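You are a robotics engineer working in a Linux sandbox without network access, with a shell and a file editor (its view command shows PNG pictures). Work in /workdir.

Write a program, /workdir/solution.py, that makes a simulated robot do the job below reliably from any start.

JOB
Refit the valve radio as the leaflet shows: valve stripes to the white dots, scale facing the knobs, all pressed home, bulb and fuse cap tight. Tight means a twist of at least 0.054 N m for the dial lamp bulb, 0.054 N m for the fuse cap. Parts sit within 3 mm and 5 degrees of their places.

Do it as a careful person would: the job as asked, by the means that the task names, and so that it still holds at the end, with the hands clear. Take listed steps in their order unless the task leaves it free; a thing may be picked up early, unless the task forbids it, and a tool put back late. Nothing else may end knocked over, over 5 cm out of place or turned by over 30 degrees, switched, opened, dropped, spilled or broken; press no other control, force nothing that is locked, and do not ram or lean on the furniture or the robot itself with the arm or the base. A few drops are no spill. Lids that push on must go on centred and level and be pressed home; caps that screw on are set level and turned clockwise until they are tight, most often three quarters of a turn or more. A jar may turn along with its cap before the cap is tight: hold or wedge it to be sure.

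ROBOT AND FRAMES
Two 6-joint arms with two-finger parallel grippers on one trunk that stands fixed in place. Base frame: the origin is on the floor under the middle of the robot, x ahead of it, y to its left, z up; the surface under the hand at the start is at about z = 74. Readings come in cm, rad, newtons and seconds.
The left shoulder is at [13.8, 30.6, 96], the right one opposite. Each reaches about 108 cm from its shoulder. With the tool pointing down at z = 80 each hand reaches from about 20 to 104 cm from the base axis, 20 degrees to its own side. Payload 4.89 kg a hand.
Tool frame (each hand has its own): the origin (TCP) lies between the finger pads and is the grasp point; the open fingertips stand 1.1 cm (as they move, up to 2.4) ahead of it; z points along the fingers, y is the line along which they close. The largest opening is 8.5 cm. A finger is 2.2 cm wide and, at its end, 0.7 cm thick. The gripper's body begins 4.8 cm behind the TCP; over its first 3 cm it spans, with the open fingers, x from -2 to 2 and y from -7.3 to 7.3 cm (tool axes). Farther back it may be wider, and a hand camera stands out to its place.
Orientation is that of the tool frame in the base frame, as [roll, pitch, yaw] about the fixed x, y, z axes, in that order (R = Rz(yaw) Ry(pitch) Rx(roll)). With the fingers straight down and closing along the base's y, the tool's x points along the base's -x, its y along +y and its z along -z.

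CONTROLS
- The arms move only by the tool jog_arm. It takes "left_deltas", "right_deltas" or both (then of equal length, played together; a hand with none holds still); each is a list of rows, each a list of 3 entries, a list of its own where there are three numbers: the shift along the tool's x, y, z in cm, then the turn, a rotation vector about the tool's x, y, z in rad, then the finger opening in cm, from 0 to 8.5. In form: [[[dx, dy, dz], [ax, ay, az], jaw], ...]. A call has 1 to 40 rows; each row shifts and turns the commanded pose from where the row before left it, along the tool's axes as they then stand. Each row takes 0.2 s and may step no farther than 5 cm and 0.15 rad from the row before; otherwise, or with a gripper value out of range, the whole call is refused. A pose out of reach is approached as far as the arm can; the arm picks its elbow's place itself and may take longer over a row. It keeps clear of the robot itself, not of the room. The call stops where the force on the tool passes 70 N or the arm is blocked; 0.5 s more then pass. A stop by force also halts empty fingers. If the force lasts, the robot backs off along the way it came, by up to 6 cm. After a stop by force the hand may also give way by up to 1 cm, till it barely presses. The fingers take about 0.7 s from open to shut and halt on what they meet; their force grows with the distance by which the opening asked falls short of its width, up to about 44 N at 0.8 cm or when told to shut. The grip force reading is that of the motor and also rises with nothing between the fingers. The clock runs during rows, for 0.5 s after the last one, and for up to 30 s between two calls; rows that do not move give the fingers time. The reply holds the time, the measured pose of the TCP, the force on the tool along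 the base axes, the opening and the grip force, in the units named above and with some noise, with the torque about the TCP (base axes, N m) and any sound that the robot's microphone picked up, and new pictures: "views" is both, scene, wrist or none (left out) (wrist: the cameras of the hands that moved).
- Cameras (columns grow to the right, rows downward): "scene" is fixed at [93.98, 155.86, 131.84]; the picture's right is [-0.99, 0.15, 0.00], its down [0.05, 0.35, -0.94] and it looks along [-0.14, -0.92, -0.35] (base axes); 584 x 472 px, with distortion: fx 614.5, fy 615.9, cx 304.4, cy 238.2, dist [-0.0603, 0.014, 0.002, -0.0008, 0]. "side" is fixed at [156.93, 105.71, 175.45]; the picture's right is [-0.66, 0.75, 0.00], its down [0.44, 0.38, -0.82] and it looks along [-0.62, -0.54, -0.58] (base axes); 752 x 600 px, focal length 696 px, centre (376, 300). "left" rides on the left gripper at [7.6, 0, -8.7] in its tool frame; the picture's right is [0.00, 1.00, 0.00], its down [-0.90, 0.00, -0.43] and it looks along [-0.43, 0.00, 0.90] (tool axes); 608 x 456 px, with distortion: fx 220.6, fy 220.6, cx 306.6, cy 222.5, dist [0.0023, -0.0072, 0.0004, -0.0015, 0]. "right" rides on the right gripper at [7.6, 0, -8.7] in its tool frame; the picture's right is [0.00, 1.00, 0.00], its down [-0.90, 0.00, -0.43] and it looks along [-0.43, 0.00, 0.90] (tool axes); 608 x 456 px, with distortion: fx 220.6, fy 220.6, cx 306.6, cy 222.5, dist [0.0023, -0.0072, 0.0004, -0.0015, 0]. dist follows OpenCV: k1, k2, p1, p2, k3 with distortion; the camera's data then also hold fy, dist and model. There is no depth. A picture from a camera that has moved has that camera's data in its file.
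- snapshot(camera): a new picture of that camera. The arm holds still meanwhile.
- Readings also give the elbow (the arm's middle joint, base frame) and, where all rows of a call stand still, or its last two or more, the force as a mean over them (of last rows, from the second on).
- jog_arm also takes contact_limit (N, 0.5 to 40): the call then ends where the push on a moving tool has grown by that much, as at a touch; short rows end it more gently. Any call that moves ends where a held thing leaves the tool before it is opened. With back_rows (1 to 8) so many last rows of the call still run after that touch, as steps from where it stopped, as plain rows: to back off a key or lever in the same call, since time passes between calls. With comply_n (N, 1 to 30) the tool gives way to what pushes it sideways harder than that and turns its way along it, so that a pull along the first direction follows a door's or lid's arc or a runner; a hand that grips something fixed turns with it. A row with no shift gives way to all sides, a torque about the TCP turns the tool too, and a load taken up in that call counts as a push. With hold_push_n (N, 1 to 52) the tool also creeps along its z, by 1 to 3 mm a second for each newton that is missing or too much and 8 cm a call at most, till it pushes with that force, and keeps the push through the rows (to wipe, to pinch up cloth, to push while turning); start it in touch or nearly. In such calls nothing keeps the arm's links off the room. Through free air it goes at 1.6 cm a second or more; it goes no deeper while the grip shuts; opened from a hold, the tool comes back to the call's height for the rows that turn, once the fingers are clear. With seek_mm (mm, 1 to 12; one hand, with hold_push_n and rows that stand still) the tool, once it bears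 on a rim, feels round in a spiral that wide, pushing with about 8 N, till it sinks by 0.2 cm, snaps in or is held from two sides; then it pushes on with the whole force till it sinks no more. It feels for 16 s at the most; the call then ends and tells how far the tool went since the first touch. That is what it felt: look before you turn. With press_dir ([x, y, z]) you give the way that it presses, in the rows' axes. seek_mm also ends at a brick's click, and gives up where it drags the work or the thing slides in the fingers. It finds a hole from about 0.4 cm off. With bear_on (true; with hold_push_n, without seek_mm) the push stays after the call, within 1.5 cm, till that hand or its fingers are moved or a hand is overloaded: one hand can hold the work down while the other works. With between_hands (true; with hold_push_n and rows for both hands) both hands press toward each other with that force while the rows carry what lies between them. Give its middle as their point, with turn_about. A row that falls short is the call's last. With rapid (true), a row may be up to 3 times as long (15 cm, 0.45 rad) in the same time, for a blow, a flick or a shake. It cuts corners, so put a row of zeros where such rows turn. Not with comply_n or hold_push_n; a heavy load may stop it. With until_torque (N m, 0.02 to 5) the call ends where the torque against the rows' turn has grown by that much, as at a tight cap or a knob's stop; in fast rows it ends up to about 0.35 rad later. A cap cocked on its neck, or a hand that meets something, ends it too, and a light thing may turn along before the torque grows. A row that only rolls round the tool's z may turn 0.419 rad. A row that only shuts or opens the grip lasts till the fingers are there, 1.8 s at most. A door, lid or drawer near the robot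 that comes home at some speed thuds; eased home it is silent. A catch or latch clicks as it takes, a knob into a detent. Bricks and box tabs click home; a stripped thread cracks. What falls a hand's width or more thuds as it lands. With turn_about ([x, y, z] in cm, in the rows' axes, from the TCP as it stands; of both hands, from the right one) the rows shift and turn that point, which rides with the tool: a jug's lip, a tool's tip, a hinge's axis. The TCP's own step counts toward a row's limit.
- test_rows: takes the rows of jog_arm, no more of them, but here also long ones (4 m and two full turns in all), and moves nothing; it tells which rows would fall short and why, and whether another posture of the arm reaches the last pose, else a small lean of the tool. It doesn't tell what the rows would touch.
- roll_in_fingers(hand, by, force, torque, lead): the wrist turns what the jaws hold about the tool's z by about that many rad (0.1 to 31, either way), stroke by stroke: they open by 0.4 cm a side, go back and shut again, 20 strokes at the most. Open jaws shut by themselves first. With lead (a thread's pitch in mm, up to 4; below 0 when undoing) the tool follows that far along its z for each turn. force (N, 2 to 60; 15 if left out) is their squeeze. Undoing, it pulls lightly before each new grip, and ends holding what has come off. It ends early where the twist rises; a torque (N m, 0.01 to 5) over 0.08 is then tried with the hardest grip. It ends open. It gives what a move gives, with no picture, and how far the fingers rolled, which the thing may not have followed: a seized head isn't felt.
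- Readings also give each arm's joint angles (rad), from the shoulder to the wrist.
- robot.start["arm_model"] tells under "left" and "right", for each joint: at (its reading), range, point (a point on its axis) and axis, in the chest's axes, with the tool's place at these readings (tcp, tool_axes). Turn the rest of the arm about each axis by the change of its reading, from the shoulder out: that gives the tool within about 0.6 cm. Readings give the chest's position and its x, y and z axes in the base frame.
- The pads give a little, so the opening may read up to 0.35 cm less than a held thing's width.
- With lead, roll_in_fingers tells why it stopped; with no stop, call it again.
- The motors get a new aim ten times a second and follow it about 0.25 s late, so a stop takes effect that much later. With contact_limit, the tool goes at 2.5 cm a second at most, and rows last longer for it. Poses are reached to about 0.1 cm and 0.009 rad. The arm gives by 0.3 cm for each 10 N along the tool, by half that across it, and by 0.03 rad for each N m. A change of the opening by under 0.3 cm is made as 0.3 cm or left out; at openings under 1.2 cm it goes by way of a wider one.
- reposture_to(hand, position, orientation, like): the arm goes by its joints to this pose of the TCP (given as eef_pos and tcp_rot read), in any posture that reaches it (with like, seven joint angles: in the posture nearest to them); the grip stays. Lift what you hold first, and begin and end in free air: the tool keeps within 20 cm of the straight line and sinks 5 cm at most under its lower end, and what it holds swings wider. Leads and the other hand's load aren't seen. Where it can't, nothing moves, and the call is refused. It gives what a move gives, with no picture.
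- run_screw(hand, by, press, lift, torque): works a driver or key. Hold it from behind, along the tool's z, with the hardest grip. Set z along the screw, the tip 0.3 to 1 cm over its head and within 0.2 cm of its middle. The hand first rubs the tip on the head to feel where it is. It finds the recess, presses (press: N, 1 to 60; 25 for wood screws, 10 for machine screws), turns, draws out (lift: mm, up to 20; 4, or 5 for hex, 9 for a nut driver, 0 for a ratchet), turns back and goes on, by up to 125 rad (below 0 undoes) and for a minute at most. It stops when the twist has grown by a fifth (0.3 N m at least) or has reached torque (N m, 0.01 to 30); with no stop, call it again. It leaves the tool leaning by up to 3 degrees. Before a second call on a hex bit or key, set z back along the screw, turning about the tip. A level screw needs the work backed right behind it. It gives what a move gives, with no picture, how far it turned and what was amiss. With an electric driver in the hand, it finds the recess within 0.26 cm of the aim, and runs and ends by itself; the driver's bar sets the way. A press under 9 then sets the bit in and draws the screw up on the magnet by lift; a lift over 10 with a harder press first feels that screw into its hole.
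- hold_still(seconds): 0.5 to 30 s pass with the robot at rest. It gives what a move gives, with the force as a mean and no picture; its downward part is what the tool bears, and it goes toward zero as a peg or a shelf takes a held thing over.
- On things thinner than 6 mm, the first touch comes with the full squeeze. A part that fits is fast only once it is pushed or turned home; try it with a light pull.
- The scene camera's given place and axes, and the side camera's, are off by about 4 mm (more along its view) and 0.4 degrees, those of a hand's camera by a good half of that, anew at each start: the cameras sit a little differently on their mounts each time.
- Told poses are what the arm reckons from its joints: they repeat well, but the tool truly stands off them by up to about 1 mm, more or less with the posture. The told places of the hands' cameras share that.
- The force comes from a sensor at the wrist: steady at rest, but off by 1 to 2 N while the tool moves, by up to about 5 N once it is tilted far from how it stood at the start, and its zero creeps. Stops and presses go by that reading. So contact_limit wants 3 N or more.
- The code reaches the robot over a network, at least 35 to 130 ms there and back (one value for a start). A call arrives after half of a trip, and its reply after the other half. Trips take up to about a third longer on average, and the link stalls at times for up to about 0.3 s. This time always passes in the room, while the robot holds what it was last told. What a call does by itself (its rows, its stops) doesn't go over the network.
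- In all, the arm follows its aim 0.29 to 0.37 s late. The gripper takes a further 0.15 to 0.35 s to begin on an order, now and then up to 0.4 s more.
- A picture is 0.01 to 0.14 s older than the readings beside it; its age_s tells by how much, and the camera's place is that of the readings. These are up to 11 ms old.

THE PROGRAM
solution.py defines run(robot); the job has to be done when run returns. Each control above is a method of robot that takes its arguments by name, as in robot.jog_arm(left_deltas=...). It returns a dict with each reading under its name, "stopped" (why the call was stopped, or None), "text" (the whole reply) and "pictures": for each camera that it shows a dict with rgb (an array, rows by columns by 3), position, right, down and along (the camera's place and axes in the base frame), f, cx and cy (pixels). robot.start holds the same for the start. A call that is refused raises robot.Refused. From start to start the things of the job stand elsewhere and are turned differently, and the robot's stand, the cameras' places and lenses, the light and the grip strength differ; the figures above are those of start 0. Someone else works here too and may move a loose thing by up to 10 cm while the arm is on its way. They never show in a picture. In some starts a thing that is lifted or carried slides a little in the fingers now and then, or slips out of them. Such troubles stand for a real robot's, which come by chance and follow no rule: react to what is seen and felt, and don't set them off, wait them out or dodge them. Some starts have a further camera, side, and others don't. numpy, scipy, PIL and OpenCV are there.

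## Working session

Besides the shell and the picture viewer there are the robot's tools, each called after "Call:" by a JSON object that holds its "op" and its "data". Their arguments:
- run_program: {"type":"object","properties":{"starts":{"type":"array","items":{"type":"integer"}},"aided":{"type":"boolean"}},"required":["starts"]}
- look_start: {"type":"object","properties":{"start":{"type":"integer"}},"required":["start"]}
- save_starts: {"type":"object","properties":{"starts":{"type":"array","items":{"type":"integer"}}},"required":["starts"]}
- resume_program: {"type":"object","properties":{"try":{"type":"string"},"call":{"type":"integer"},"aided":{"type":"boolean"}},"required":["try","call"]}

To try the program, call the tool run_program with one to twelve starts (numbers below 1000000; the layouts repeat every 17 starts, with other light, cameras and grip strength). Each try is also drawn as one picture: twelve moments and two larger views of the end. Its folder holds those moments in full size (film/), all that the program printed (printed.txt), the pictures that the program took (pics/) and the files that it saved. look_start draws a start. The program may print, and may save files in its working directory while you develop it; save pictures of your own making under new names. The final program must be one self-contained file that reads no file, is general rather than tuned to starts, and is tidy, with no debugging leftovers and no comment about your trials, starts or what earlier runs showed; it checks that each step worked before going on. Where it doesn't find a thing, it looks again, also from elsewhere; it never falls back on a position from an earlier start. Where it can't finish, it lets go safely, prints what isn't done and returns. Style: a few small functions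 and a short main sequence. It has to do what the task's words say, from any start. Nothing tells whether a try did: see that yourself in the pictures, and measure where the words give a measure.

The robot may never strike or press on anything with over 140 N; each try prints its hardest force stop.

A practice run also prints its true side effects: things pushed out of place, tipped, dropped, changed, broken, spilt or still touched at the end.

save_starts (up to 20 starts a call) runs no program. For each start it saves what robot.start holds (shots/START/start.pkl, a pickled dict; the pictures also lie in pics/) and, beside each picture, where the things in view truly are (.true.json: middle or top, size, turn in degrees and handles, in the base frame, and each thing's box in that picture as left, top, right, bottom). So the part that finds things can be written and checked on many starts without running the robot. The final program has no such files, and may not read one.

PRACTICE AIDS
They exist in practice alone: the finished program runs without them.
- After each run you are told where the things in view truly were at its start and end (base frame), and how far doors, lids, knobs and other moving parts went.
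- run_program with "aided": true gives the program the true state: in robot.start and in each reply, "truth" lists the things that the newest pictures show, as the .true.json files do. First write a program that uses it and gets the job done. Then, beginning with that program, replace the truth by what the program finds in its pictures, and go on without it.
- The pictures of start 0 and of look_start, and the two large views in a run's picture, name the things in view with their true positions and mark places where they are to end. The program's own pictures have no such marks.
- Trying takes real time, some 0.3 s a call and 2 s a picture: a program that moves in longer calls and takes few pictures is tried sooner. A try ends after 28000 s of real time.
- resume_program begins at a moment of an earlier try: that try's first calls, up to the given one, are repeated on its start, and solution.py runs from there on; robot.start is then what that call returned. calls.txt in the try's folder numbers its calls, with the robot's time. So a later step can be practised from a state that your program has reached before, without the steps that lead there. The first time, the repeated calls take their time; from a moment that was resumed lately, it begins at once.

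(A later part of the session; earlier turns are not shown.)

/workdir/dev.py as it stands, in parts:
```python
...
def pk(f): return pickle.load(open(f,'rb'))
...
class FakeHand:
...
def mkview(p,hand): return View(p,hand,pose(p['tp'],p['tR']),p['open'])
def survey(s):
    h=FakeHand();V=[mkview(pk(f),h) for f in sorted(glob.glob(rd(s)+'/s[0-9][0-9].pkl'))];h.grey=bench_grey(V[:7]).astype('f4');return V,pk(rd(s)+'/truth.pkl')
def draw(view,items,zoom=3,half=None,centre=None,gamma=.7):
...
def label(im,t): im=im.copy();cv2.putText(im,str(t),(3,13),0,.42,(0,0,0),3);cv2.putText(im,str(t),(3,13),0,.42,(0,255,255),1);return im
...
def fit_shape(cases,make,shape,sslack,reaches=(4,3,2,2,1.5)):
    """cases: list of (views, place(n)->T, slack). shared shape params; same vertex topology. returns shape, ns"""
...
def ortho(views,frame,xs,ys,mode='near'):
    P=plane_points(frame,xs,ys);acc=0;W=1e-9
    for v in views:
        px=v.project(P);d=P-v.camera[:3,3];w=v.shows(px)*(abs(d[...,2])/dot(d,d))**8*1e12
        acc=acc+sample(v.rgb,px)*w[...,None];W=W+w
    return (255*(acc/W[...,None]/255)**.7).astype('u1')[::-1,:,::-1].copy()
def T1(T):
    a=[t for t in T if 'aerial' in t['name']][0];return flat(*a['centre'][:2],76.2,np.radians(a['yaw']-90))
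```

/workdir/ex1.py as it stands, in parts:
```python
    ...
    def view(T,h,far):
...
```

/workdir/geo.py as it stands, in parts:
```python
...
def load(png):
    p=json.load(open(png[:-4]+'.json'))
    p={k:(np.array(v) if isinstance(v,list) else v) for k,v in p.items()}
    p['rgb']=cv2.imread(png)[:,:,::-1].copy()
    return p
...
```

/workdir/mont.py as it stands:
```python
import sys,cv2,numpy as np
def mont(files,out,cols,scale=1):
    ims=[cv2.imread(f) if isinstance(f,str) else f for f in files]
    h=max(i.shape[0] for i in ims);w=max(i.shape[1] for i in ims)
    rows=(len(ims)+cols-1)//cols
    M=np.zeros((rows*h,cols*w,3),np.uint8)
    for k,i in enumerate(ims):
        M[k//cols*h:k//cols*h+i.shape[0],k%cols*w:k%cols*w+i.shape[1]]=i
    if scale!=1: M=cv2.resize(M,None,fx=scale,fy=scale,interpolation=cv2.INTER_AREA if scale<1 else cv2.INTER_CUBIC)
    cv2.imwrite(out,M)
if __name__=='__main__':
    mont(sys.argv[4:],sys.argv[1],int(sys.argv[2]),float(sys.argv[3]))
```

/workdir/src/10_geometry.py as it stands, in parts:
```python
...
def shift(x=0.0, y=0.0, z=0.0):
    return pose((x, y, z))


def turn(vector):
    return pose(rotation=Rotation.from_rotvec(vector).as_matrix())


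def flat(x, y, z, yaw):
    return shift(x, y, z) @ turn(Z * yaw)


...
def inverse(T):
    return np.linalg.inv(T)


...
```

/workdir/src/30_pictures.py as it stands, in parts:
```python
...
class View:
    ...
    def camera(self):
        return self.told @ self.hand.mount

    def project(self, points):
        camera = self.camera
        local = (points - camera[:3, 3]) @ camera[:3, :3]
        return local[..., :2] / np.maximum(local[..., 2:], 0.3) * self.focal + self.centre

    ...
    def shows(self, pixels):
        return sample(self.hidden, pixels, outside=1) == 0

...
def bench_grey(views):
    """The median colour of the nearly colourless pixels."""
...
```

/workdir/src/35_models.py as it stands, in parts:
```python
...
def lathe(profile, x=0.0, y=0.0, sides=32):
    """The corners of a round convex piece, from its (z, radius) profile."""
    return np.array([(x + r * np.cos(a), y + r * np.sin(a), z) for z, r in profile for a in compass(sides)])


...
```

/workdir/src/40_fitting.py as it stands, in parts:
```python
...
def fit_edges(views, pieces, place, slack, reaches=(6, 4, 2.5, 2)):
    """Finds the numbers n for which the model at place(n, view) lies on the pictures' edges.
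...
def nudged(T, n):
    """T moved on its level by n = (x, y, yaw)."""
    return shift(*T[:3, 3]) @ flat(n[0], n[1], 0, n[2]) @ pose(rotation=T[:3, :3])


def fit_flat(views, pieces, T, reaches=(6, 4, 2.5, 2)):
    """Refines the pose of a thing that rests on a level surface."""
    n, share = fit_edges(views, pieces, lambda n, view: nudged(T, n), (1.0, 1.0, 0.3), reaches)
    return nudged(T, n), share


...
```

```bash
cd /workdir; cat xlib.py dev.py t1.py mk.sh; cat lab.py
```

```text
# experiment helpers
import pickle,time
np.set_printoptions(precision=3,suppress=True,linewidth=220)
def down(p,yaw): return aimed(p,-Z,heading(yaw))
def swing(h,goal,rest=1):
    (a,b),ok=backward(h.side,np.array([h.tool,goal]))
    if not ok[1]: print('UNREACH',goal[:3,3],b);return False
    n=1
    while True:
        P=list(forward(h.side,a+(b-a)*np.arange(n+1)[:,None]/n)[0])
        if all(gap(P[i],P[i+1])[0]<4.5 and gap(P[i],P[i+1])[1]<.14 for i in range(n)):break
        n+=1+n//8
    return h.play(P[1:]+[goal]*rest)
def say(h,tag='',ref=None,text=False):
    p=h.tool[:3,3] if ref is None else apply(inverse(ref),h.tool[:3,3])
    print(tag,'t%.0f'%h.reply['time'],'p',p.round(2),'F',h.force.round(1),'T',h.torque.round(3),'op',h.opening,h.squeeze,h.stopped or '')
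    if text: print('   ',[l for l in h.reply['text'].split('\n') if not l.startswith(('left_','right_','chest','time'))])
def snap(h,tag):
    P=h.robot.snapshot(camera=h.name)['pictures'][h.name]
    P['tp'],P['tR'],P['hand'],P['open']=h.tool[:3,3],h.tool[:3,:3],h.name,h.opening
    pickle.dump(P,open(f'{tag}.pkl','wb'));cv2.imwrite(f'{tag}.png',P['rgb'][:,:,::-1])
    return View(P,h,h.tool,h.opening)
def tru(robot,name,d=None):
    return [t for t in (d or robot.start)['truth'] if name in t['name']]
def calibrate(h,views,deck):
    pieces=SOCKET_MARKS+LABEL_MARKS
    def mount(n): return shift(*n[3:6])@turn(n[6:9])
    def place(n,view): return view.told@inverse(mount(n))@inverse(view.told)@nudged(deck,n)
    h.mount=np.eye(4)
    n,share=fit_edges(views,pieces,place,(1,1,.3,.3,.3,.3,.005,.005,.005),(8,6,4,2.5,2,2))
    h.mount=mount(n);print('calib',n,share)
    return nudged(deck,n)
def setup(robot):
    ch=tru(robot,'chassis')[0]
    nm=['left','right'] if ch['centre'][1]>0 else ['right','left']
    h,o=Hand(robot,nm[0]),Hand(robot,nm[1])
    o.line(pose([30,40*o.side,112],o.tool[:3,:3]))
    deck=flat(*ch['centre'][:2],DECK_Z,np.radians(ch['yaw']))
    r=deck[:3,3]-shoulder(h.side);az=np.arctan2(r[1],r[0])
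    V=[]
    for k,a in enumerate((-1.7,0,1.7)):
        g=down(apply(deck,(0,-1,13)),az+np.pi+a)
        swing(h,g,2);V.append(snap(h,f'cal{k}'))
    h.grey=bench_grey(V).astype('f4')
    deck=calibrate(h,V,deck)
    print('deck',deck[:3,3],np.degrees(yaw_of(deck)),ch)
    return h,deck
def rel(h,ref,yaw0=0):
    T=inverse(ref)@h.tool
    return T[:3,3].round(2)
def probe(h,g,deck,depth=1.0,lim=6,tag=''):
    "g = tool pose with the pins just on the surface"
    h.line(shift(0,0,.4)@g,step=2,rest=1);h.settle(shift(0,0,.4)@g)
    h.line(shift(0,0,-depth)@g,step=.1,contact_limit=lim);h.rest()
    print(tag,'sunk',(h.tool[:3,3]-g[:3,3])@deck[:3,:3],'F',(h.force@deck[:3,:3]).round(1),'Tz',h.torque[2], 'stop' if h.stopped else '')
def extra(h): return [l for l in h.reply['text'].split('\n') if not l.startswith(('left_','right_','chest','time','left j','right j'))]
def look_truth(h,name,tag=None):
    d=h.robot.snapshot(camera=h.name)
    P=d['pictures'][h.name];P['tp'],P['tR'],P['hand'],P['open']=h.tool[:3,3],h.tool[:3,:3],h.name,h.opening
    P['truth']=d.get('truth')
    if tag: pickle.dump(P,open(f'{tag}.pkl','wb'));cv2.imwrite(f'{tag}.png',P['rgb'][:,:,::-1])
    return [t for t in d['truth'] if name in t['name']]
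def okyaw(h,p,yaws):
    J,ok=backward(h.side,np.array([down(p,y) for y in yaws]))
    return yaws[int(np.argmin(abs(J[:,5])+100*~ok))]
def pick(h,g,jaw,tag,up=12,squeeze=0):
    h.jaw=jaw;swing(h,shift(0,0,up)@g,1);h.line(shift(0,0,4)@g,rest=1);look_truth(h,'',tag+'0');h.line(g,step=2,rest=1);h.settle(g)
    h.grip(squeeze);say(h,tag+' grip');h.line(shift(0,0,up)@g,step=2,rest=1);say(h,tag+' lifted');look_truth(h,'',tag+'1')
def seek(h,g,deck,tag,push=25,mm=3,up=10):
    swing(h,shift(0,0,up)@g,0);h.line(shift(0,0,.3)@g,step=2,rest=1);h.settle(shift(0,0,.3)@g);look_truth(h,'',tag+'2')
    say(h,tag+' hover',deck)
    h.play([h.tool]*5,hold_push_n=push,seek_mm=mm);say(h,tag+' seek',deck);print('   ',extra(h))
def release(h,deck,tag,name,jaw=5,up=10):
    h.grip(jaw);h.line(shift(0,0,up)@h.tool,rest=1)
    for t in look_truth(h,name,tag+'3'): print('   TRUE',t['name'],apply(inverse(deck),t['centre']).round(2),t['size'],'yaw',round(t['yaw']-np.degrees(yaw_of(deck))),'tilt',t['tilt'])
import glob,pickle,sys,time,json
import numpy as np
np.set_printoptions(precision=3,suppress=True,linewidth=220)
for _f in sorted(glob.glob('/workdir/src/[0-8]*.py')): exec(compile(open(_f).read(),_f,'exec'))
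from mont import mont
def pk(f): return pickle.load(open(f,'rb'))
def rd(s): return glob.glob(f'runs/00[45]_start{s}')[0]
class FakeHand:
    def __init__(s): s.mount=np.eye(4);s.grey=np.array([115,110,100.],'f4')
def mkview(p,hand): return View(p,hand,pose(p['tp'],p['tR']),p['open'])
def survey(s):
    h=FakeHand();V=[mkview(pk(f),h) for f in sorted(glob.glob(rd(s)+'/s[0-9][0-9].pkl'))];h.grey=bench_grey(V[:7]).astype('f4');return V,pk(rd(s)+'/truth.pkl')
def draw(view,items,zoom=3,half=None,centre=None,gamma=.7):
    im=(255*(view.rgb/255)**gamma).astype('u1')[:,:,::-1]
    if half:
        c=np.round(view.project(np.array(centre,float))).astype(int);o=c-half
        im=cv2.warpAffine(im,np.array([[1.,0,-o[0]],[0,1,-o[1]]]),(2*half,2*half))
    else:o=np.zeros(2)
    im=cv2.resize(im,None,fx=zoom,fy=zoom,interpolation=cv2.INTER_CUBIC)
    for pieces,T in items:
        pts,n=outline(view,pieces,T)
        for u in (view.project(apply(T,pts))-o+.5)*zoom-.5:
            if 0<=u[0]<im.shape[1]-1 and 0<=u[1]<im.shape[0]-1: im[int(u[1]+.5),int(u[0]+.5)]=(0,255,0)
    return im
def label(im,t): im=im.copy();cv2.putText(im,str(t),(3,13),0,.42,(0,0,0),3);cv2.putText(im,str(t),(3,13),0,.42,(0,255,255),1);return im
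def lying(x,y,z,yaw,roll=0,dip=0):
    "yaw: direction from foot to top"
    return shift(x,y,z)@turn(Z*yaw)@turn(Y*(np.pi/2-dip))@turn(Z*roll)
def fit_shape(cases,make,shape,sslack,reaches=(4,3,2,2,1.5)):
    """cases: list of (views, place(n)->T, slack). shared shape params; same vertex topology. returns shape, ns"""
    shape=np.array(shape,float);s0=shape.copy();ns=[np.zeros(len(c[2])) for c in cases];m=len(shape)
    for reach in reaches:
        H=np.diag(1/np.array(sslack,float)**2);g=(shape-s0)/np.array(sslack,float)**2;store=[]
        for ci,(views,place,slack) in enumerate(cases):
            # barycentric trick: append derivative columns to vertices
            P0=make(shape);D=[make(shape+1e-3*e) for e in np.eye(m)]
            rows=[];ms=[];ws=[]
            for v in views:
                T=place(ns[ci]);pts,nr=outline(v,P0,T)
                if not len(pts):continue
                allv=np.concatenate([p[0] for p in P0]);dv=np.array([(np.concatenate([p[0] for p in d])-allv)/1e-3 for d in D])
                # find segment for each point
                segs=[];o=0
                for vs,c in P0:
                    r=cv2.convexHull(v.project(apply(T,vs)).astype('f4'),returnPoints=False)[:,0]+o;segs+=list(zip(r,np.roll(r,-1)));o+=len(vs)
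                segs=np.array(segs);A=allv[segs[:,0]];B=allv[segs[:,1]]-A
                t=np.clip(((pts[:,None]-A)*B).sum(2)/((B*B).sum(1)+1e-12),0,1);k=np.linalg.norm(A+t[...,None]*B-pts[:,None],axis=2).argmin(1);t=t[np.arange(len(k)),k][:,None]
                dp=dv[:,segs[k,0]]*(1-t)+dv[:,segs[k,1]]*t
                px=v.project(apply(T,pts));e,w=nearest_edges(v,px,nr,reach);mi=dot(px-e,nr)
                J=[dot(v.project(apply(T,pts+1e-3*d))-px,nr)/1e-3 for d in dp]+[dot(v.project(apply(place(ns[ci]+1e-4*u),pts))-px,nr)/1e-4 for u in np.eye(len(slack))]
                rows.append(np.array(J).T);ms.append(mi);ws.append(w/(1+(mi/(.3*reach))**2))
            if not rows: store.append(None);continue
            J=np.concatenate(rows);mi=np.concatenate(ms);w=np.concatenate(ws);HH=J.T*w@J;gg=J.T*w@mi
            pr=1/np.array(slack,float)**2;Hn=np.linalg.inv(HH[m:,m:]+np.diag(pr));gn=gg[m:]+pr*ns[ci]
            H=H+HH[:m,:m]-HH[:m,m:]@Hn@HH[m:,:m];g=g+gg[:m]-HH[:m,m:]@Hn@gn;store.append((Hn,gn,HH[m:,:m]))
        ds=-np.linalg.solve(H,g);shape=shape+ds
        for ci,st in enumerate(store):
            if st: ns[ci]=ns[ci]-st[0]@(st[1]+st[2]@ds)
    return shape,ns
def ortho(views,frame,xs,ys,mode='near'):
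    P=plane_points(frame,xs,ys);acc=0;W=1e-9
    for v in views:
        px=v.project(P);d=P-v.camera[:3,3];w=v.shows(px)*(abs(d[...,2])/dot(d,d))**8*1e12
        acc=acc+sample(v.rgb,px)*w[...,None];W=W+w
    return (255*(acc/W[...,None]/255)**.7).astype('u1')[::-1,:,::-1].copy()
def T1(T):
    a=[t for t in T if 'aerial' in t['name']][0];return flat(*a['centre'][:2],76.2,np.radians(a['yaw']-90))
from dev import *
for s in range(17):
    V,T=survey(s);F=T1(T)@shift(6.28,-11.49,.2);ch=[t for t in T if 'chassis' in t['name']][0];deck=flat(*ch['centre'][:2],78.6,np.radians(ch['yaw']))
    sc=[t for t in T if 'scale' in t['name']][0];tray=flat(*sc['centre'][:2],76.2,np.radians(sc['yaw']+90))@shift(-5.2,0,0)
    t0=time.time();C=Chart(V[:7]+V[12:14],deck[:3,3],55,.5);o=[]
    for nm,look,ref,marks in (('deck',DECK_LOOK,deck,DECK_MARKS),('rack',RACK_LOOK,F,RACK_MARKS),('tray',TRAY_LOOK,tray,TRAY_MARKS),('leaf',LEAFLET_LOOK,F@shift(30,23,-2.4),LEAFLET_MARKS)):
        m=C.match(look,compass(90),2,12);G=flat(m[0][1],m[0][2],ref[2,3],m[0][3]);G2,q=fit_flat(V[:7]+V[12:14],marks,G);D=inverse(ref)@G2
        o.append('%s %.2f/%.2f q%.2f (%.2f %.2f %.1f)'%(nm,m[0][0],m[1][0],q,D[0,3],D[1,3],np.degrees(yaw_of(D))))
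    print(s,*o,'%.1fs'%(time.time()-t0),flush=True)
#!/bin/bash
cat src/[0-8]*.py xlib.py $1 > solution.py
from dev import *
VP=[(0,.95),(0,-.65),(.8,0),(-.8,0)]
def pins(sp,r=.13): return [lathe([(0,.07),(.15,r),(1.3,r)],'brass',x,y,8) for x,y in sp]
def valve(s): # rb, zb, r, shoulder, h, mid r, top r
    return [lathe([(1.3,s[0]),(s[1],s[0])],'b'),lathe([(s[1],s[2]-.1),(s[1]+.25,s[2]),(s[3],s[2]),(s[4]-.4,s[5]),(s[4],s[6])],'g')]+pins(VP)
M={'small':(valve,[1.45,3.2,1.35,6.1,7.3,.9,.25]),'output':(valve,[1.45,3.2,1.5,7.3,8.5,1,.25]),'rectifier':(valve,[1.45,3.2,1.5,7.9,9.1,1,.25]),
 'coil':(lambda s:faces((-s[0],s[0]),(-s[0],s[0]),(1.3,s[1]),'s')+pins([(a*s[2],b*s[2]) for a in(1,-1) for b in(1,-1)],s[3]),[1.5,6.9,.7,.13]),
 'capacitor':(lambda s:[lathe([(1.3,s[0]),(s[1]-.1,s[0]),(s[1],s[0]-.1)],'b')]+pins([(s[2],0),(-s[2],0)],s[3]),[1.55,7.1,.6,.13]),
 'plug':(lambda s:faces((-s[0],s[0]),(-s[1],s[1]),(1.3,s[2]),'g')+pins([(s[3],0),(-s[3],0)],s[4]),[1.4,1,3.5,.45,.13])}
def kind(n): return [k for k in('mixer','amplifier','detector','output','rectifier','coil','capacitor','plug') if k in n]
if __name__=='__main__':
  L=[]
  for s in range(17):
    V,T=survey(s)
    for t in T:
        k=kind(t['name'])
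        if not k: continue
        k=k[0];make,sh=M.get(k,M['small']);P=make(sh);c=np.array(t['centre']);H=t['size'][2]
        if t['tilt']<45: L.append((s,k,t,flat(*c[:2],c[2]-H/2,np.radians(t['yaw']+(-90 if 1 else 0))),None,1));continue
        W=sorted([i for i,v in enumerate(V) if v.shows(v.project(c)[None])[0]],key=lambda i:np.linalg.norm(V[i].camera[:3,3]-c)+np.hypot(*(V[i].camera[:3,3]-c)[:2]))[:2]
        roll=np.pi/2 if not(k=='plug' and c[2]>75.2) else 0
        best=[]
        for y in compass(16):
            pl=lambda n,v=None:lying(c[0]+n[0],c[1]+n[1],c[2],y+n[2],-roll,np.radians(90-t['tilt']))@shift(0,0,-H/2)
            n,q=fit_edges([V[W[0]]],P,pl,(.1,.1,.2),(6,4,2.5,2));best.append((q,pl(n)))
        q,Tb=max(best,key=lambda b:b[0]);L.append((s,k,t,Tb,W,q))
    print(s,[(l[1][:3],int(100*l[5]),round((np.degrees(np.arctan2(l[3][1,2],l[3][0,2]))-l[2]['yaw'])%360)) for l in L if l[0]==s and l[4]],flush=True)
  pickle.dump(L,open('labels.pkl','wb'))
```

View /workdir/start0/pics/000_side.png

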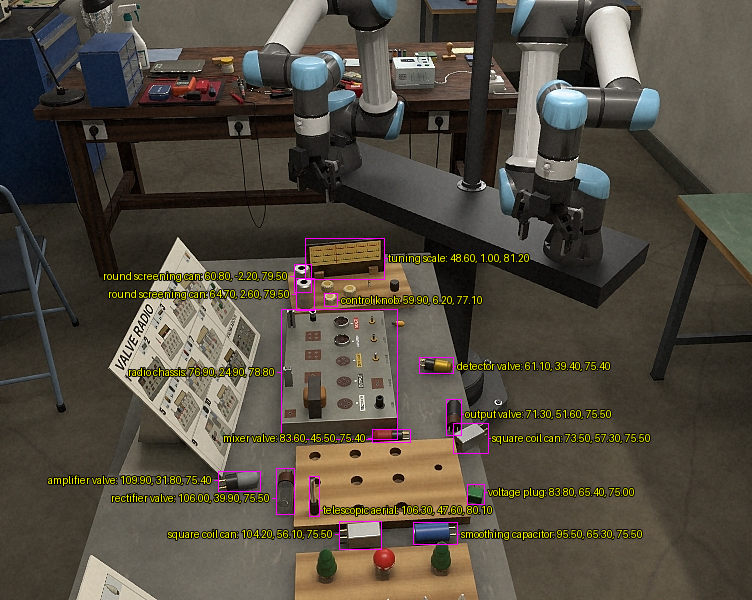

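```bash
cd /workdir; cat > o1.py <<'E'
from dev import *
ims=[]
for s in (0,1,2,4,6,10):
    V,T=survey(s);F=T1(T)@shift(6.28,-11.49,.2)
    im=ortho(V,F@shift(0,0,-1),np.arange(-32,50,.125),np.arange(-32,32,.125))
    ims.append(label(im,s))
cv2.imwrite('v/a.png',np.vstack([np.hstack(ims[i:i+2]) for i in (0,2,4)]))
E
python3 o1.py; cat mont.py; cat ex5.py | head -60; python3 -c "
import json;d=json.load(open('/workdir/shots/0/pics/000_side.true.json')) if 0 else None"; ls shots/0 shots/0/pics
```

```text
import sys,cv2,numpy as np
def mont(files,out,cols,scale=1):
    ims=[cv2.imread(f) if isinstance(f,str) else f for f in files]
    h=max(i.shape[0] for i in ims);w=max(i.shape[1] for i in ims)
    rows=(len(ims)+cols-1)//cols
    M=np.zeros((rows*h,cols*w,3),np.uint8)
    for k,i in enumerate(ims):
        M[k//cols*h:k//cols*h+i.shape[0],k%cols*w:k%cols*w+i.shape[1]]=i
    if scale!=1: M=cv2.resize(M,None,fx=scale,fy=scale,interpolation=cv2.INTER_AREA if scale<1 else cv2.INTER_CUBIC)
    cv2.imwrite(out,M)
if __name__=='__main__':
    mont(sys.argv[4:],sys.argv[1],int(sys.argv[2]),float(sys.argv[3]))
def run(robot):
    h,o=Hand(robot,'left'),Hand(robot,'right')
    P=np.array([48,22,104.])
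    cam=aimed(P+[0,-30,8],Y,-X);cam=pose(cam[:3,3],np.c_[X,-Z,Y])
    g=cam@inverse(CAMERA);print(backward(-1,np.array([g])))
    swing(h,down(P,np.pi));swing(o,g,2)
    for k,(yaw,w) in enumerate([(np.pi,8.5),(np.pi,3.4),(np.pi/2,3.4),(np.pi/2+.0,8.5),(np.pi/2,0),(-np.pi/2,3.4),(-np.pi/2,6)]):
        h.jaw=w;swing(h,down(P,yaw),5)
        d=robot.snapshot(camera='right')['pictures']['right'];d['tp'],d['tR'],d['open']=o.tool[:3,3],o.tool[:3,:3],o.opening;d['other']=(h.tool,h.opening)
        pickle.dump(d,open(f'g{k}.pkl','wb'))
shots/0:
pics
start.pkl

shots/0/pics:
000_left.json
000_left.png
000_left.true.json
000_right.json
000_right.png
000_right.true.json
000_scene.json
000_scene.png
000_scene.true.json
000_side.json
000_side.png
000_side.true.json
```

View /workdir/v/a.png

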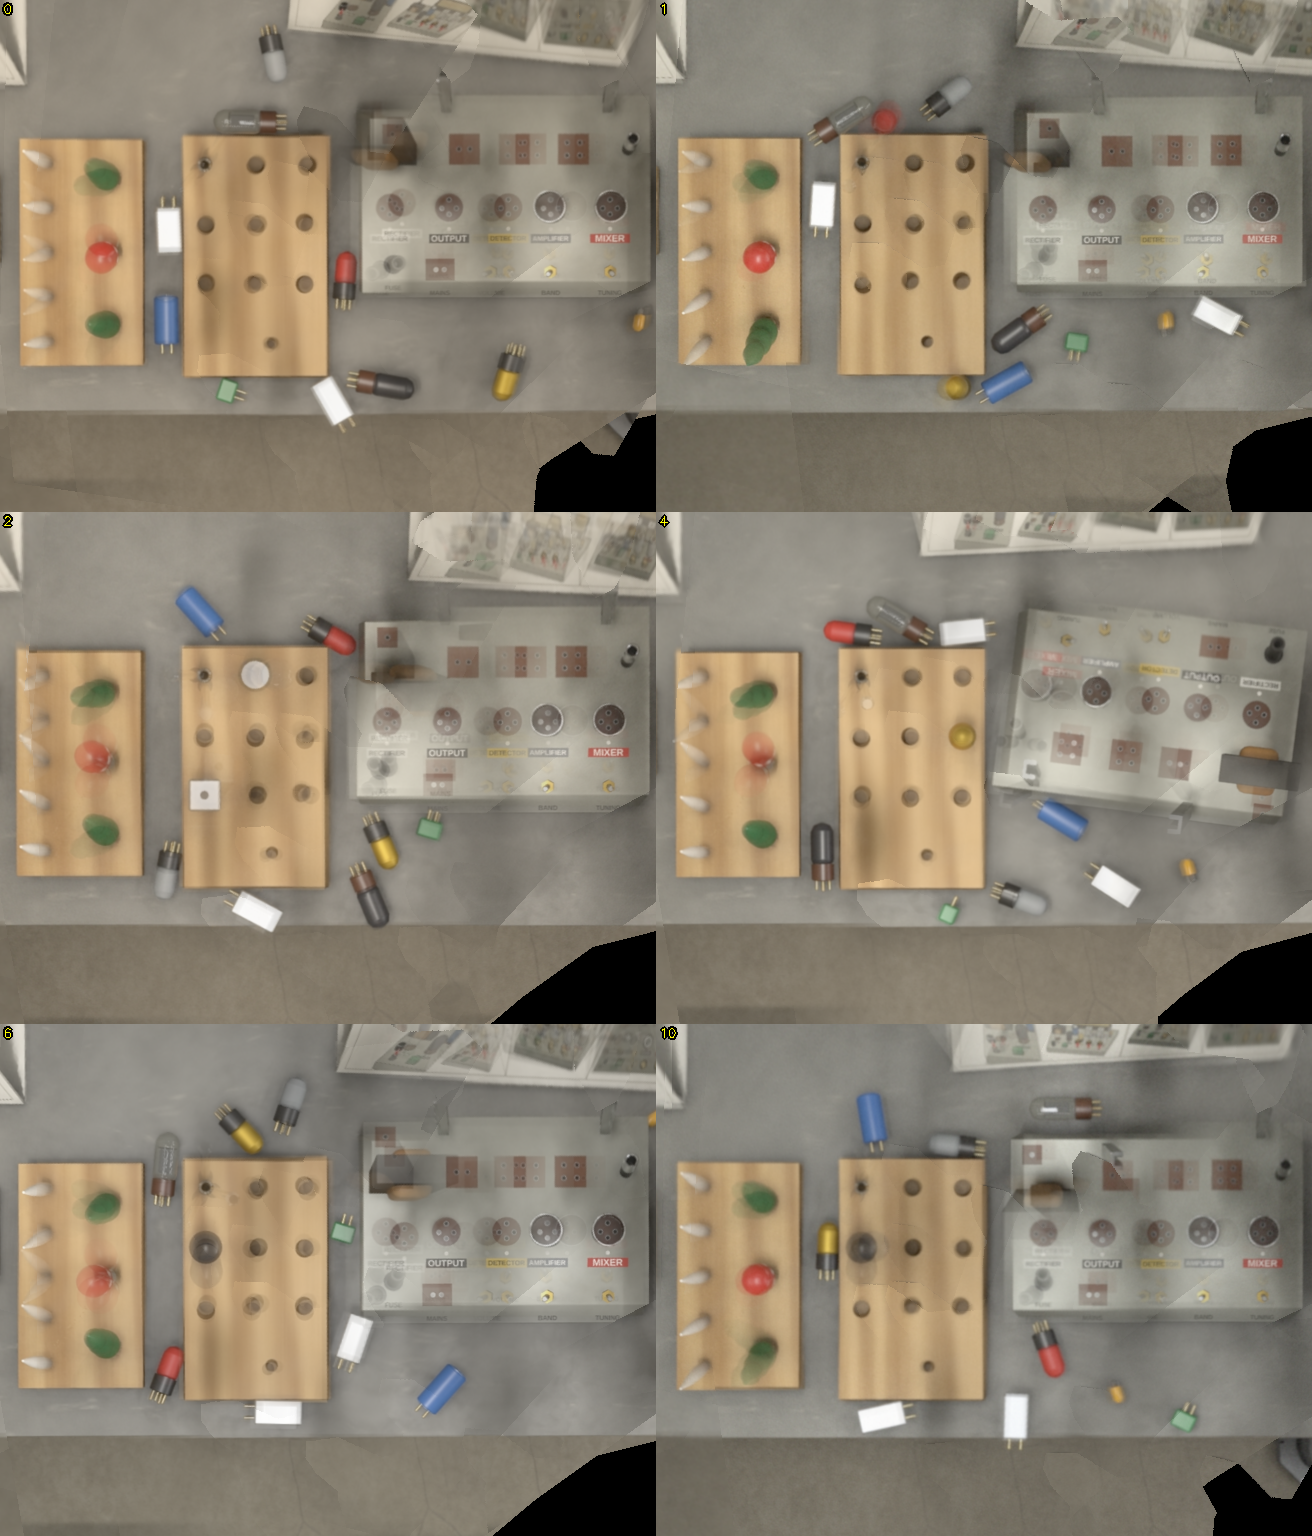

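```bash
cd /workdir; ls runs; ls runs/007_start12 runs/008_start12 runs/010_start12 | tr '\n' ' '; python3 - <<'E'
from dev import *
V,T=survey(12)
for t in T: print({k:v for k,v in t.items() if k!='box'})
E
```

```text
002_start0
003_start0
004_start0
004_start1
004_start2
004_start3
004_start4
004_start5
004_start6
004_start7
004_start8
005_start10
005_start11
005_start12
005_start13
005_start14
005_start15
005_start16
005_start9
006_start12
007_start12
008_start12
009_start2
010_start12
011_start12
012_start12
013_start12
014_start12
015_start12
runs/007_start12: cal0.pkl cal0.png cal1.pkl cal1.png cal2.pkl cal2.png calls.txt cap0.pkl cap0.png cap1.pkl cap1.png cap2.pkl cap2.png cap3.pkl cap3.png cap4.pkl cap4.png cap5.pkl cap5.png cap6.pkl cap6.png film film.png pics printed.txt solution.py  runs/008_start12: cal0.pkl cal0.png cal1.pkl cal1.png cal2.pkl cal2.png calls.txt cap5.pkl cap5.png cap6.pkl cap6.png film film.png pics printed.txt solution.py  runs/010_start12: bulb0.pkl bulb0.png bulb1.pkl bulb1.png bulb2.pkl bulb2.png bulb2b.pkl bulb2b.png bulb2c.pkl bulb2c.png bulb2d.pkl bulb2d.png bulb3.pkl bulb3.png cal0.pkl cal0.png cal1.pkl cal1.png cal2.pkl cal2.png calls.txt can0.pkl can0.png can1.pkl can1.png can2.pkl can2.png can3.pkl can3.png det0.pkl det0.png det1.pkl det1.png det2.pkl det2.png det3.pkl det3.png det_look0.pkl det_look0.png det_look1.pkl det_look1.png det_look2.pkl det_look2.png det_look3.pkl det_look3.png fcap0.pkl fcap0.png fcap1.pkl fcap1.png fcap2.pkl fcap2.png fcap3.pkl fcap3.png film film.png fuse0.pkl fuse0.png fuse1.pkl fuse1.png fuse2.pkl fuse2.png fuse3.pkl fuse3.png knob0.pkl knob0.png knob1.pkl knob1.png knob2.pkl knob2.png knob3.pkl knob3.png pics plug0.pkl plug0.png plug1.pkl plug1.png plug2.pkl plug2.png plug3.pkl plug3.png printed.txt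 scale0.pkl scale0.png scale1.pkl scale1.png scale2.pkl scale2.png scale3.pkl scale3.png solution.py {'name': 'radio chassis', 'centre': [73.4, 28.5, 78.8], 'size': [35.0, 22.5, 9.6], 'yaw': -135.0, 'tilt': 0, 'foot_top_z': [74.0, 83.6]}
{'name': 'mains fuse', 'centre': [41.6, 16.6, 76.4], 'size': [0.6, 0.6, 3.2], 'yaw': -132.0, 'tilt': 0, 'foot_top_z': [74.8, 78.0]}
{'name': 'tuning scale', 'centre': [41.2, 8.7, 81.2], 'size': [19.8, 0.4, 10.0], 'yaw': 138.0, 'tilt': 0, 'foot_top_z': [76.2, 86.2]}
{'name': 'rectifier valve', 'centre': [102.2, 40.1, 75.5], 'size': [3.0, 3.0, 9.1], 'yaw': -172.0, 'tilt': 90, 'foot_top_z': [74.0, 77.0]}
{'name': 'output valve', 'centre': [107.4, 53.1, 75.5], 'size': [3.0, 3.0, 8.5], 'yaw': -45.0, 'tilt': 90, 'foot_top_z': [74.0, 77.0]}
{'name': 'detector valve', 'centre': [82.9, 52.8, 78.7], 'size': [2.9, 2.9, 7.3], 'yaw': 164.0, 'tilt': 0, 'foot_top_z': [75.1, 82.4]}
{'name': 'amplifier valve', 'centre': [97.2, 34.7, 75.4], 'size': [2.9, 2.9, 7.3], 'yaw': 26.0, 'tilt': 92, 'foot_top_z': [73.6, 77.2]}
{'name': 'mixer valve', 'centre': [72.3, 57.0, 75.4], 'size': [2.9, 2.9, 7.3], 'yaw': -141.0, 'tilt': 92, 'foot_top_z': [73.6, 77.2]}
{'name': 'square coil can', 'centre': [73.3, 49.0, 75.5], 'size': [3.0, 3.0, 6.9], 'yaw': 46.0, 'tilt': 90, 'foot_top_z': [74.0, 77.0]}
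{'name': 'square coil can', 'centre': [76.7, 66.0, 75.5], 'size': [3.0, 3.0, 6.9], 'yaw': -137.0, 'tilt': 90, 'foot_top_z': [74.0, 77.0]}
{'name': 'smoothing capacitor', 'centre': [87.7, 57.3, 78.6], 'size': [3.1, 3.1, 7.1], 'yaw': -45.0, 'tilt': 0, 'foot_top_z': [75.1, 82.2]}
{'name': 'voltage plug', 'centre': [92.3, 61.6, 76.8], 'size': [2.0, 2.8, 3.5], 'yaw': -72.0, 'tilt': 0, 'foot_top_z': [75.1, 78.6]}
{'name': 'telescopic aerial', 'centre': [102.7, 51.1, 80.1], 'size': [1.6, 1.6, 10.1], 'yaw': -45.0, 'tilt': 0, 'foot_top_z': [75.1, 85.2]}
{'name': 'round screening can', 'centre': [57.4, 9.6, 79.5], 'size': [4.0, 4.0, 6.7], 'yaw': -132.0, 'tilt': 0, 'foot_top_z': [76.2, 82.9]}
{'name': 'round screening can', 'centre': [53.2, 4.9, 79.5], 'size': [4.0, 4.0, 6.7], 'yaw': -132.0, 'tilt': 0, 'foot_top_z': [76.2, 82.9]}
{'name': 'control knob', 'centre': [52.7, 13.4, 77.1], 'size': [3.0, 3.0, 1.8], 'yaw': -132.0, 'tilt': 0, 'foot_top_z': [76.2, 78.0]}
```

```bash
cd /workdir; cat > o2.py <<'E'
from dev import *
ims=[]
for n in ('knob0','can0','fuse0','fcap0','fuse1','fcap1','can1','scale1','plug1'):
    im=cv2.imread(f'runs/010_start12/{n}.png')[60:400,110:510];ims.append(label((255*(im/255)**.7).astype('u1'),n))
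mont(ims,'v/a.png',3,1.15)
ims=[]
for s in (0,3,12,7):
    V,T=survey(s);a=[t for t in T if 'aerial' in t['name']][0];c=np.array(a['centre'])
    W=[v for v in V if v.shows(v.project(c)[None])[0] and np.hypot(*(v.camera[:3,3]-c)[:2])>9];W.sort(key=lambda v:np.linalg.norm(v.camera[:3,3]-c))
    for v in W[:2]: ims.append(draw(v,[(KINDS['aerial'].pieces,shift(*c[:2],75.1))] if s==12 else [],3,55,c))
mont(ims,'v/b.png',4)
E
python3 o2.py
```

```text
(no output)
```

View /workdir/v/a.png

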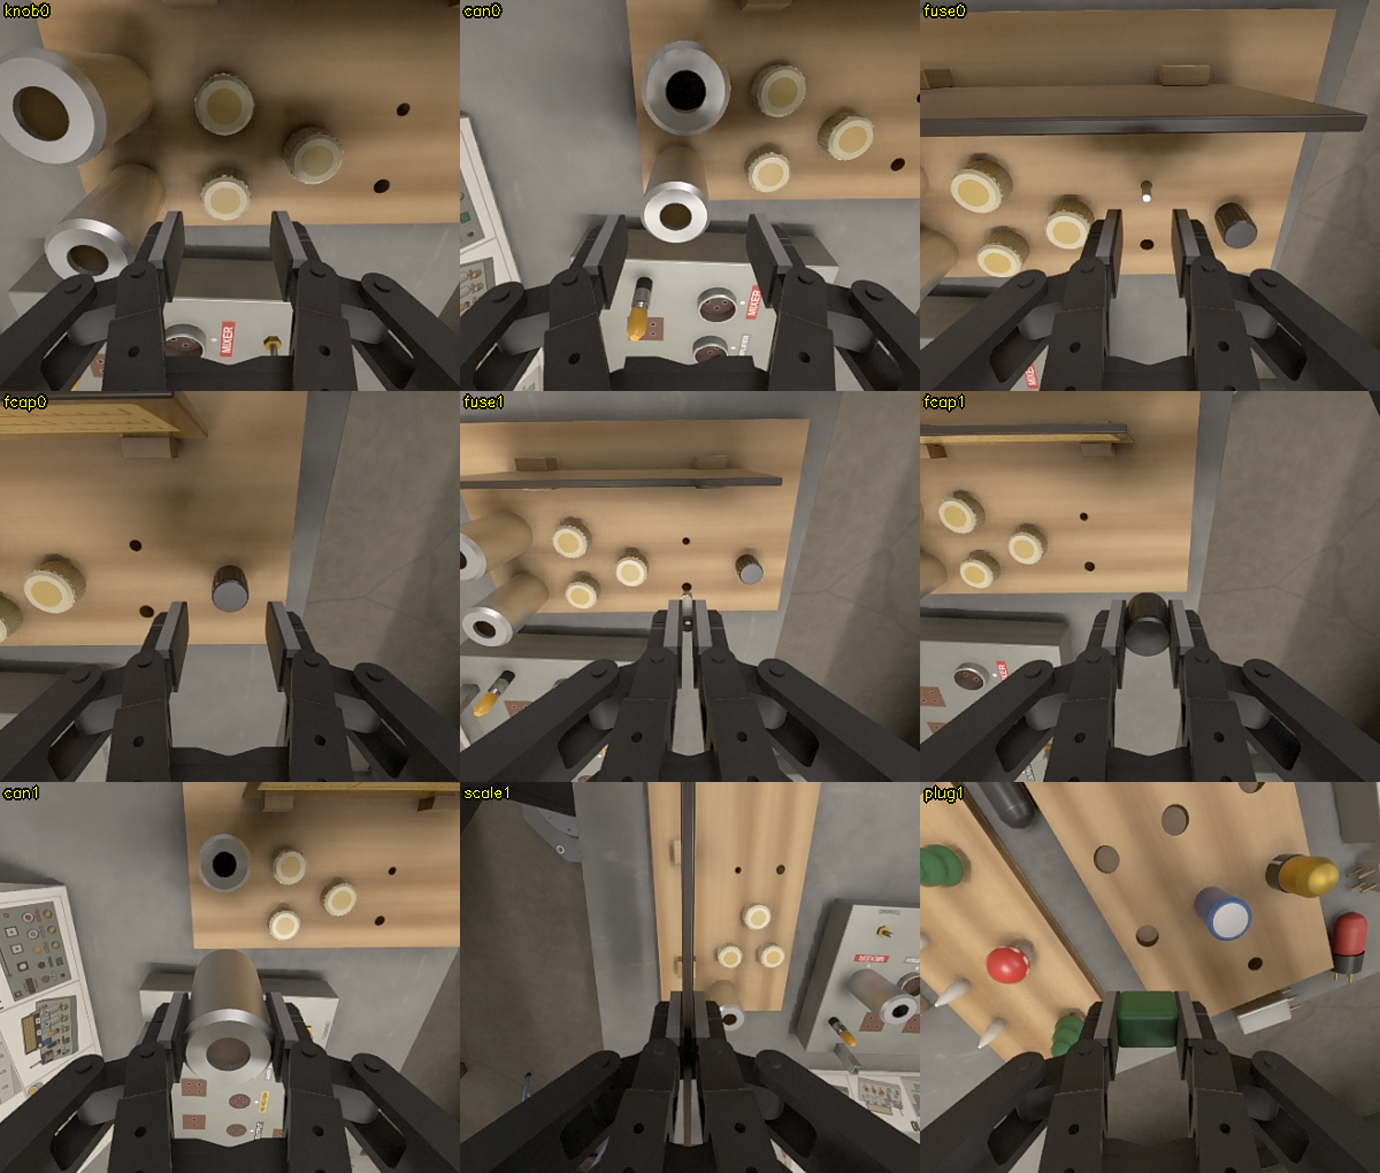

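View /workdir/v/b.png

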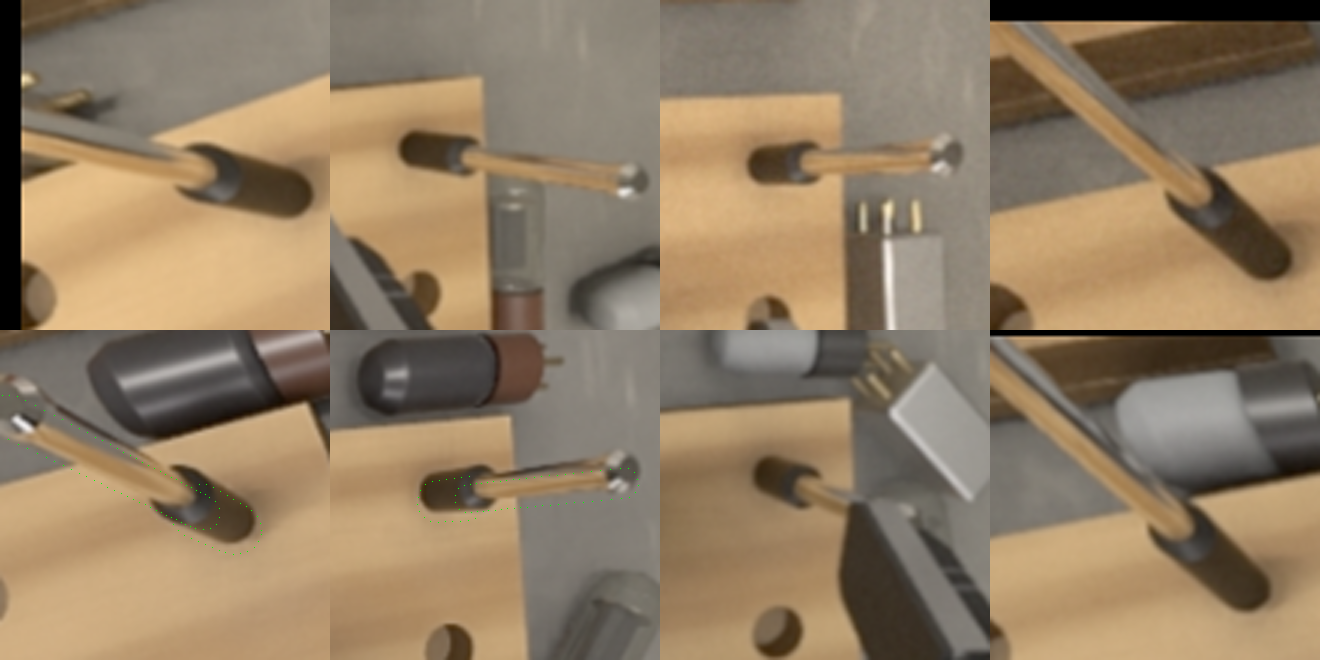

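```bash
cd /workdir; sed -i 's/allv=np.concatenate(\[p\[0\] for p in P0\]);dv=np.array(\[(np.concatenate(\[p\[0\] for p in d\])/allv=np.concatenate(P0);dv=np.array([(np.concatenate(d)/; s/for vs,c in P0:/for vs in P0:/' dev.py
cat >> dev.py <<'E'
def calib(V,deck):
    h=V[0].hand
    def mount(n): return shift(*n[3:6])@turn(n[6:9])
    def place(n,view): return view.told@inverse(mount(n))@inverse(view.told)@nudged(deck,n)
    h.mount=np.eye(4)
    n,share=fit_edges(V,DECK_MARKS,place,(1,1,.3,.3,.3,.3,.005,.005,.005),(8,6,4,2.5,2,2))
    h.mount=mount(n);return nudged(deck,n)
def frames(T):
    F=T1(T)@shift(6.28,-11.49,.2);ch=[t for t in T if 'chassis' in t['name']][0];deck=flat(*ch['centre'][:2],78.6,np.radians(ch['yaw']))
    sc=[t for t in T if 'scale' in t['name']][0];tray=flat(*sc['centre'][:2],76.2,np.radians(sc['yaw']+90))@shift(-5.2,0,0)
    return deck,F,tray
E
cat > o3.py <<'E'
from dev import *
cases=[]
for s in (0,3,12,7,1,2):
    V,T=survey(s);calib(V[:12],frames(T)[0]);a=[t for t in T if 'aerial' in t['name']][0];c=np.array(a['centre'])
    W=[v for v in V if v.shows(v.project(c)[None])[0] and np.hypot(*(v.camera[:3,3]-c)[:2])>6];W.sort(key=lambda v:np.linalg.norm(v.camera[:3,3]-c))
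    cases.append((W[:4],(lambda c:lambda n:shift(c[0]+n[0],c[1]+n[1],75.1))(c),(.3,.3)))
mk=lambda s:[lathe([(PIN,s[0]),(s[1],s[0])]),lathe([(s[1],s[2]),(s[3],s[2])]),lathe([(s[3],s[4]),(s[5],s[4])])]
sh,ns=fit_shape(cases,mk,[.8,4.2,.42,9.6,.55,10.1],[.3,1,.2,.5,.2,.2]);print(sh,ns)
ims=[draw(v,[(mk(sh),c[1](n))],3,55,c[1](n)[:3,3]+[0,0,5]) for c,n in list(zip(cases,ns))[:2] for v in c[0][:2]]
h=FakeHand();V=[mkview(pk(f'runs/010_start12/{n}.pkl'),h) for n in('cal0','cal1','cal2')];h.grey=bench_grey(V).astype('f4');T=survey(12)[1];deck,rack,tray=frames(T);calib(V,deck)
W=[mkview(pk(f'runs/010_start12/{n}.pkl'),h) for n in('knob0','can0','fuse0','fcap0','fuse1','fcap1')]
tray,q=fit_flat(W,TRAY_MARKS,tray);print(q,tray[:3,3])
for nm,places,mk,s0,sl,vs in (('knob',KNOB_PLACES,lambda s:[lathe([(0,s[0]),(s[1],s[0]),(s[2],s[3])]),lathe([(s[2]+.01,s[4])])],[1.53,1.5,1.8,1.3,.85],[.2,.3,.2,.2,.2],W),
  ('can',[(-6,11.5),(0,11.5)],lambda s:[lathe([(0,s[0]),(s[1],s[0]),(s[2],s[3])]),lathe([(s[2]+.01,s[4])])],[2,6.3,6.7,1.6,.9],[.1,.3,.1,.2,.2],W[:2]),
  ('cap',[(-3.5,-11)],lambda s:[lathe([(0,s[0]),(s[1],s[0])]),lathe([(s[1]+.01,s[2])])],[1.11,2.37,1.],[.1,.2,.2],W[2:5]),
  ('fuse',[(-1,-5)],lambda s:[lathe([(0,s[0]),(s[1],s[0])]),lathe([(s[1]+.01,s[0])])],[.3,1.8],[.1,.2],W[2:3])):
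    cs=[(vs,(lambda p:lambda n:tray@shift(p[0]+n[0],p[1]+n[1],0))(p),(.3,.3)) for p in places]
    sh,ns=fit_shape(cs,mk,s0,sl);print(nm,sh,ns)
    ims+=[draw(v,[(mk(sh),cs[0][1](ns[0]))],3,55,cs[0][1](ns[0])[:3,3]+[0,0,3*(nm=='can')]) for v in vs[:2]]
mont(ims,'v/b.png',4)
E
python3 o3.py
```

```text
[0.741 4.242 0.437 9.63  0.519 9.957] [array([-0.02 , -0.073]), array([-0.061,  0.047]), array([ 0.066, -0.016]), array([ 0.058, -0.005]), array([-0.102, -0.007]), array([ 0.046, -0.052])]
0.8439785470502194 [44.696 12.599 76.2  ]
knob [1.521 1.561 1.782 1.319 0.905] [array([0.022, 0.009]), array([ 0.023, -0.001]), array([0.016, 0.046])]
can [1.997 6.344 6.68  1.714 0.88 ] [array([-0.196,  0.029]), array([0.066, 0.004])]
cap [1.114 2.357 1.038] [array([-0.02 , -0.011])]
fuse [0.281 1.885] [array([0.115, 0.024])]
```

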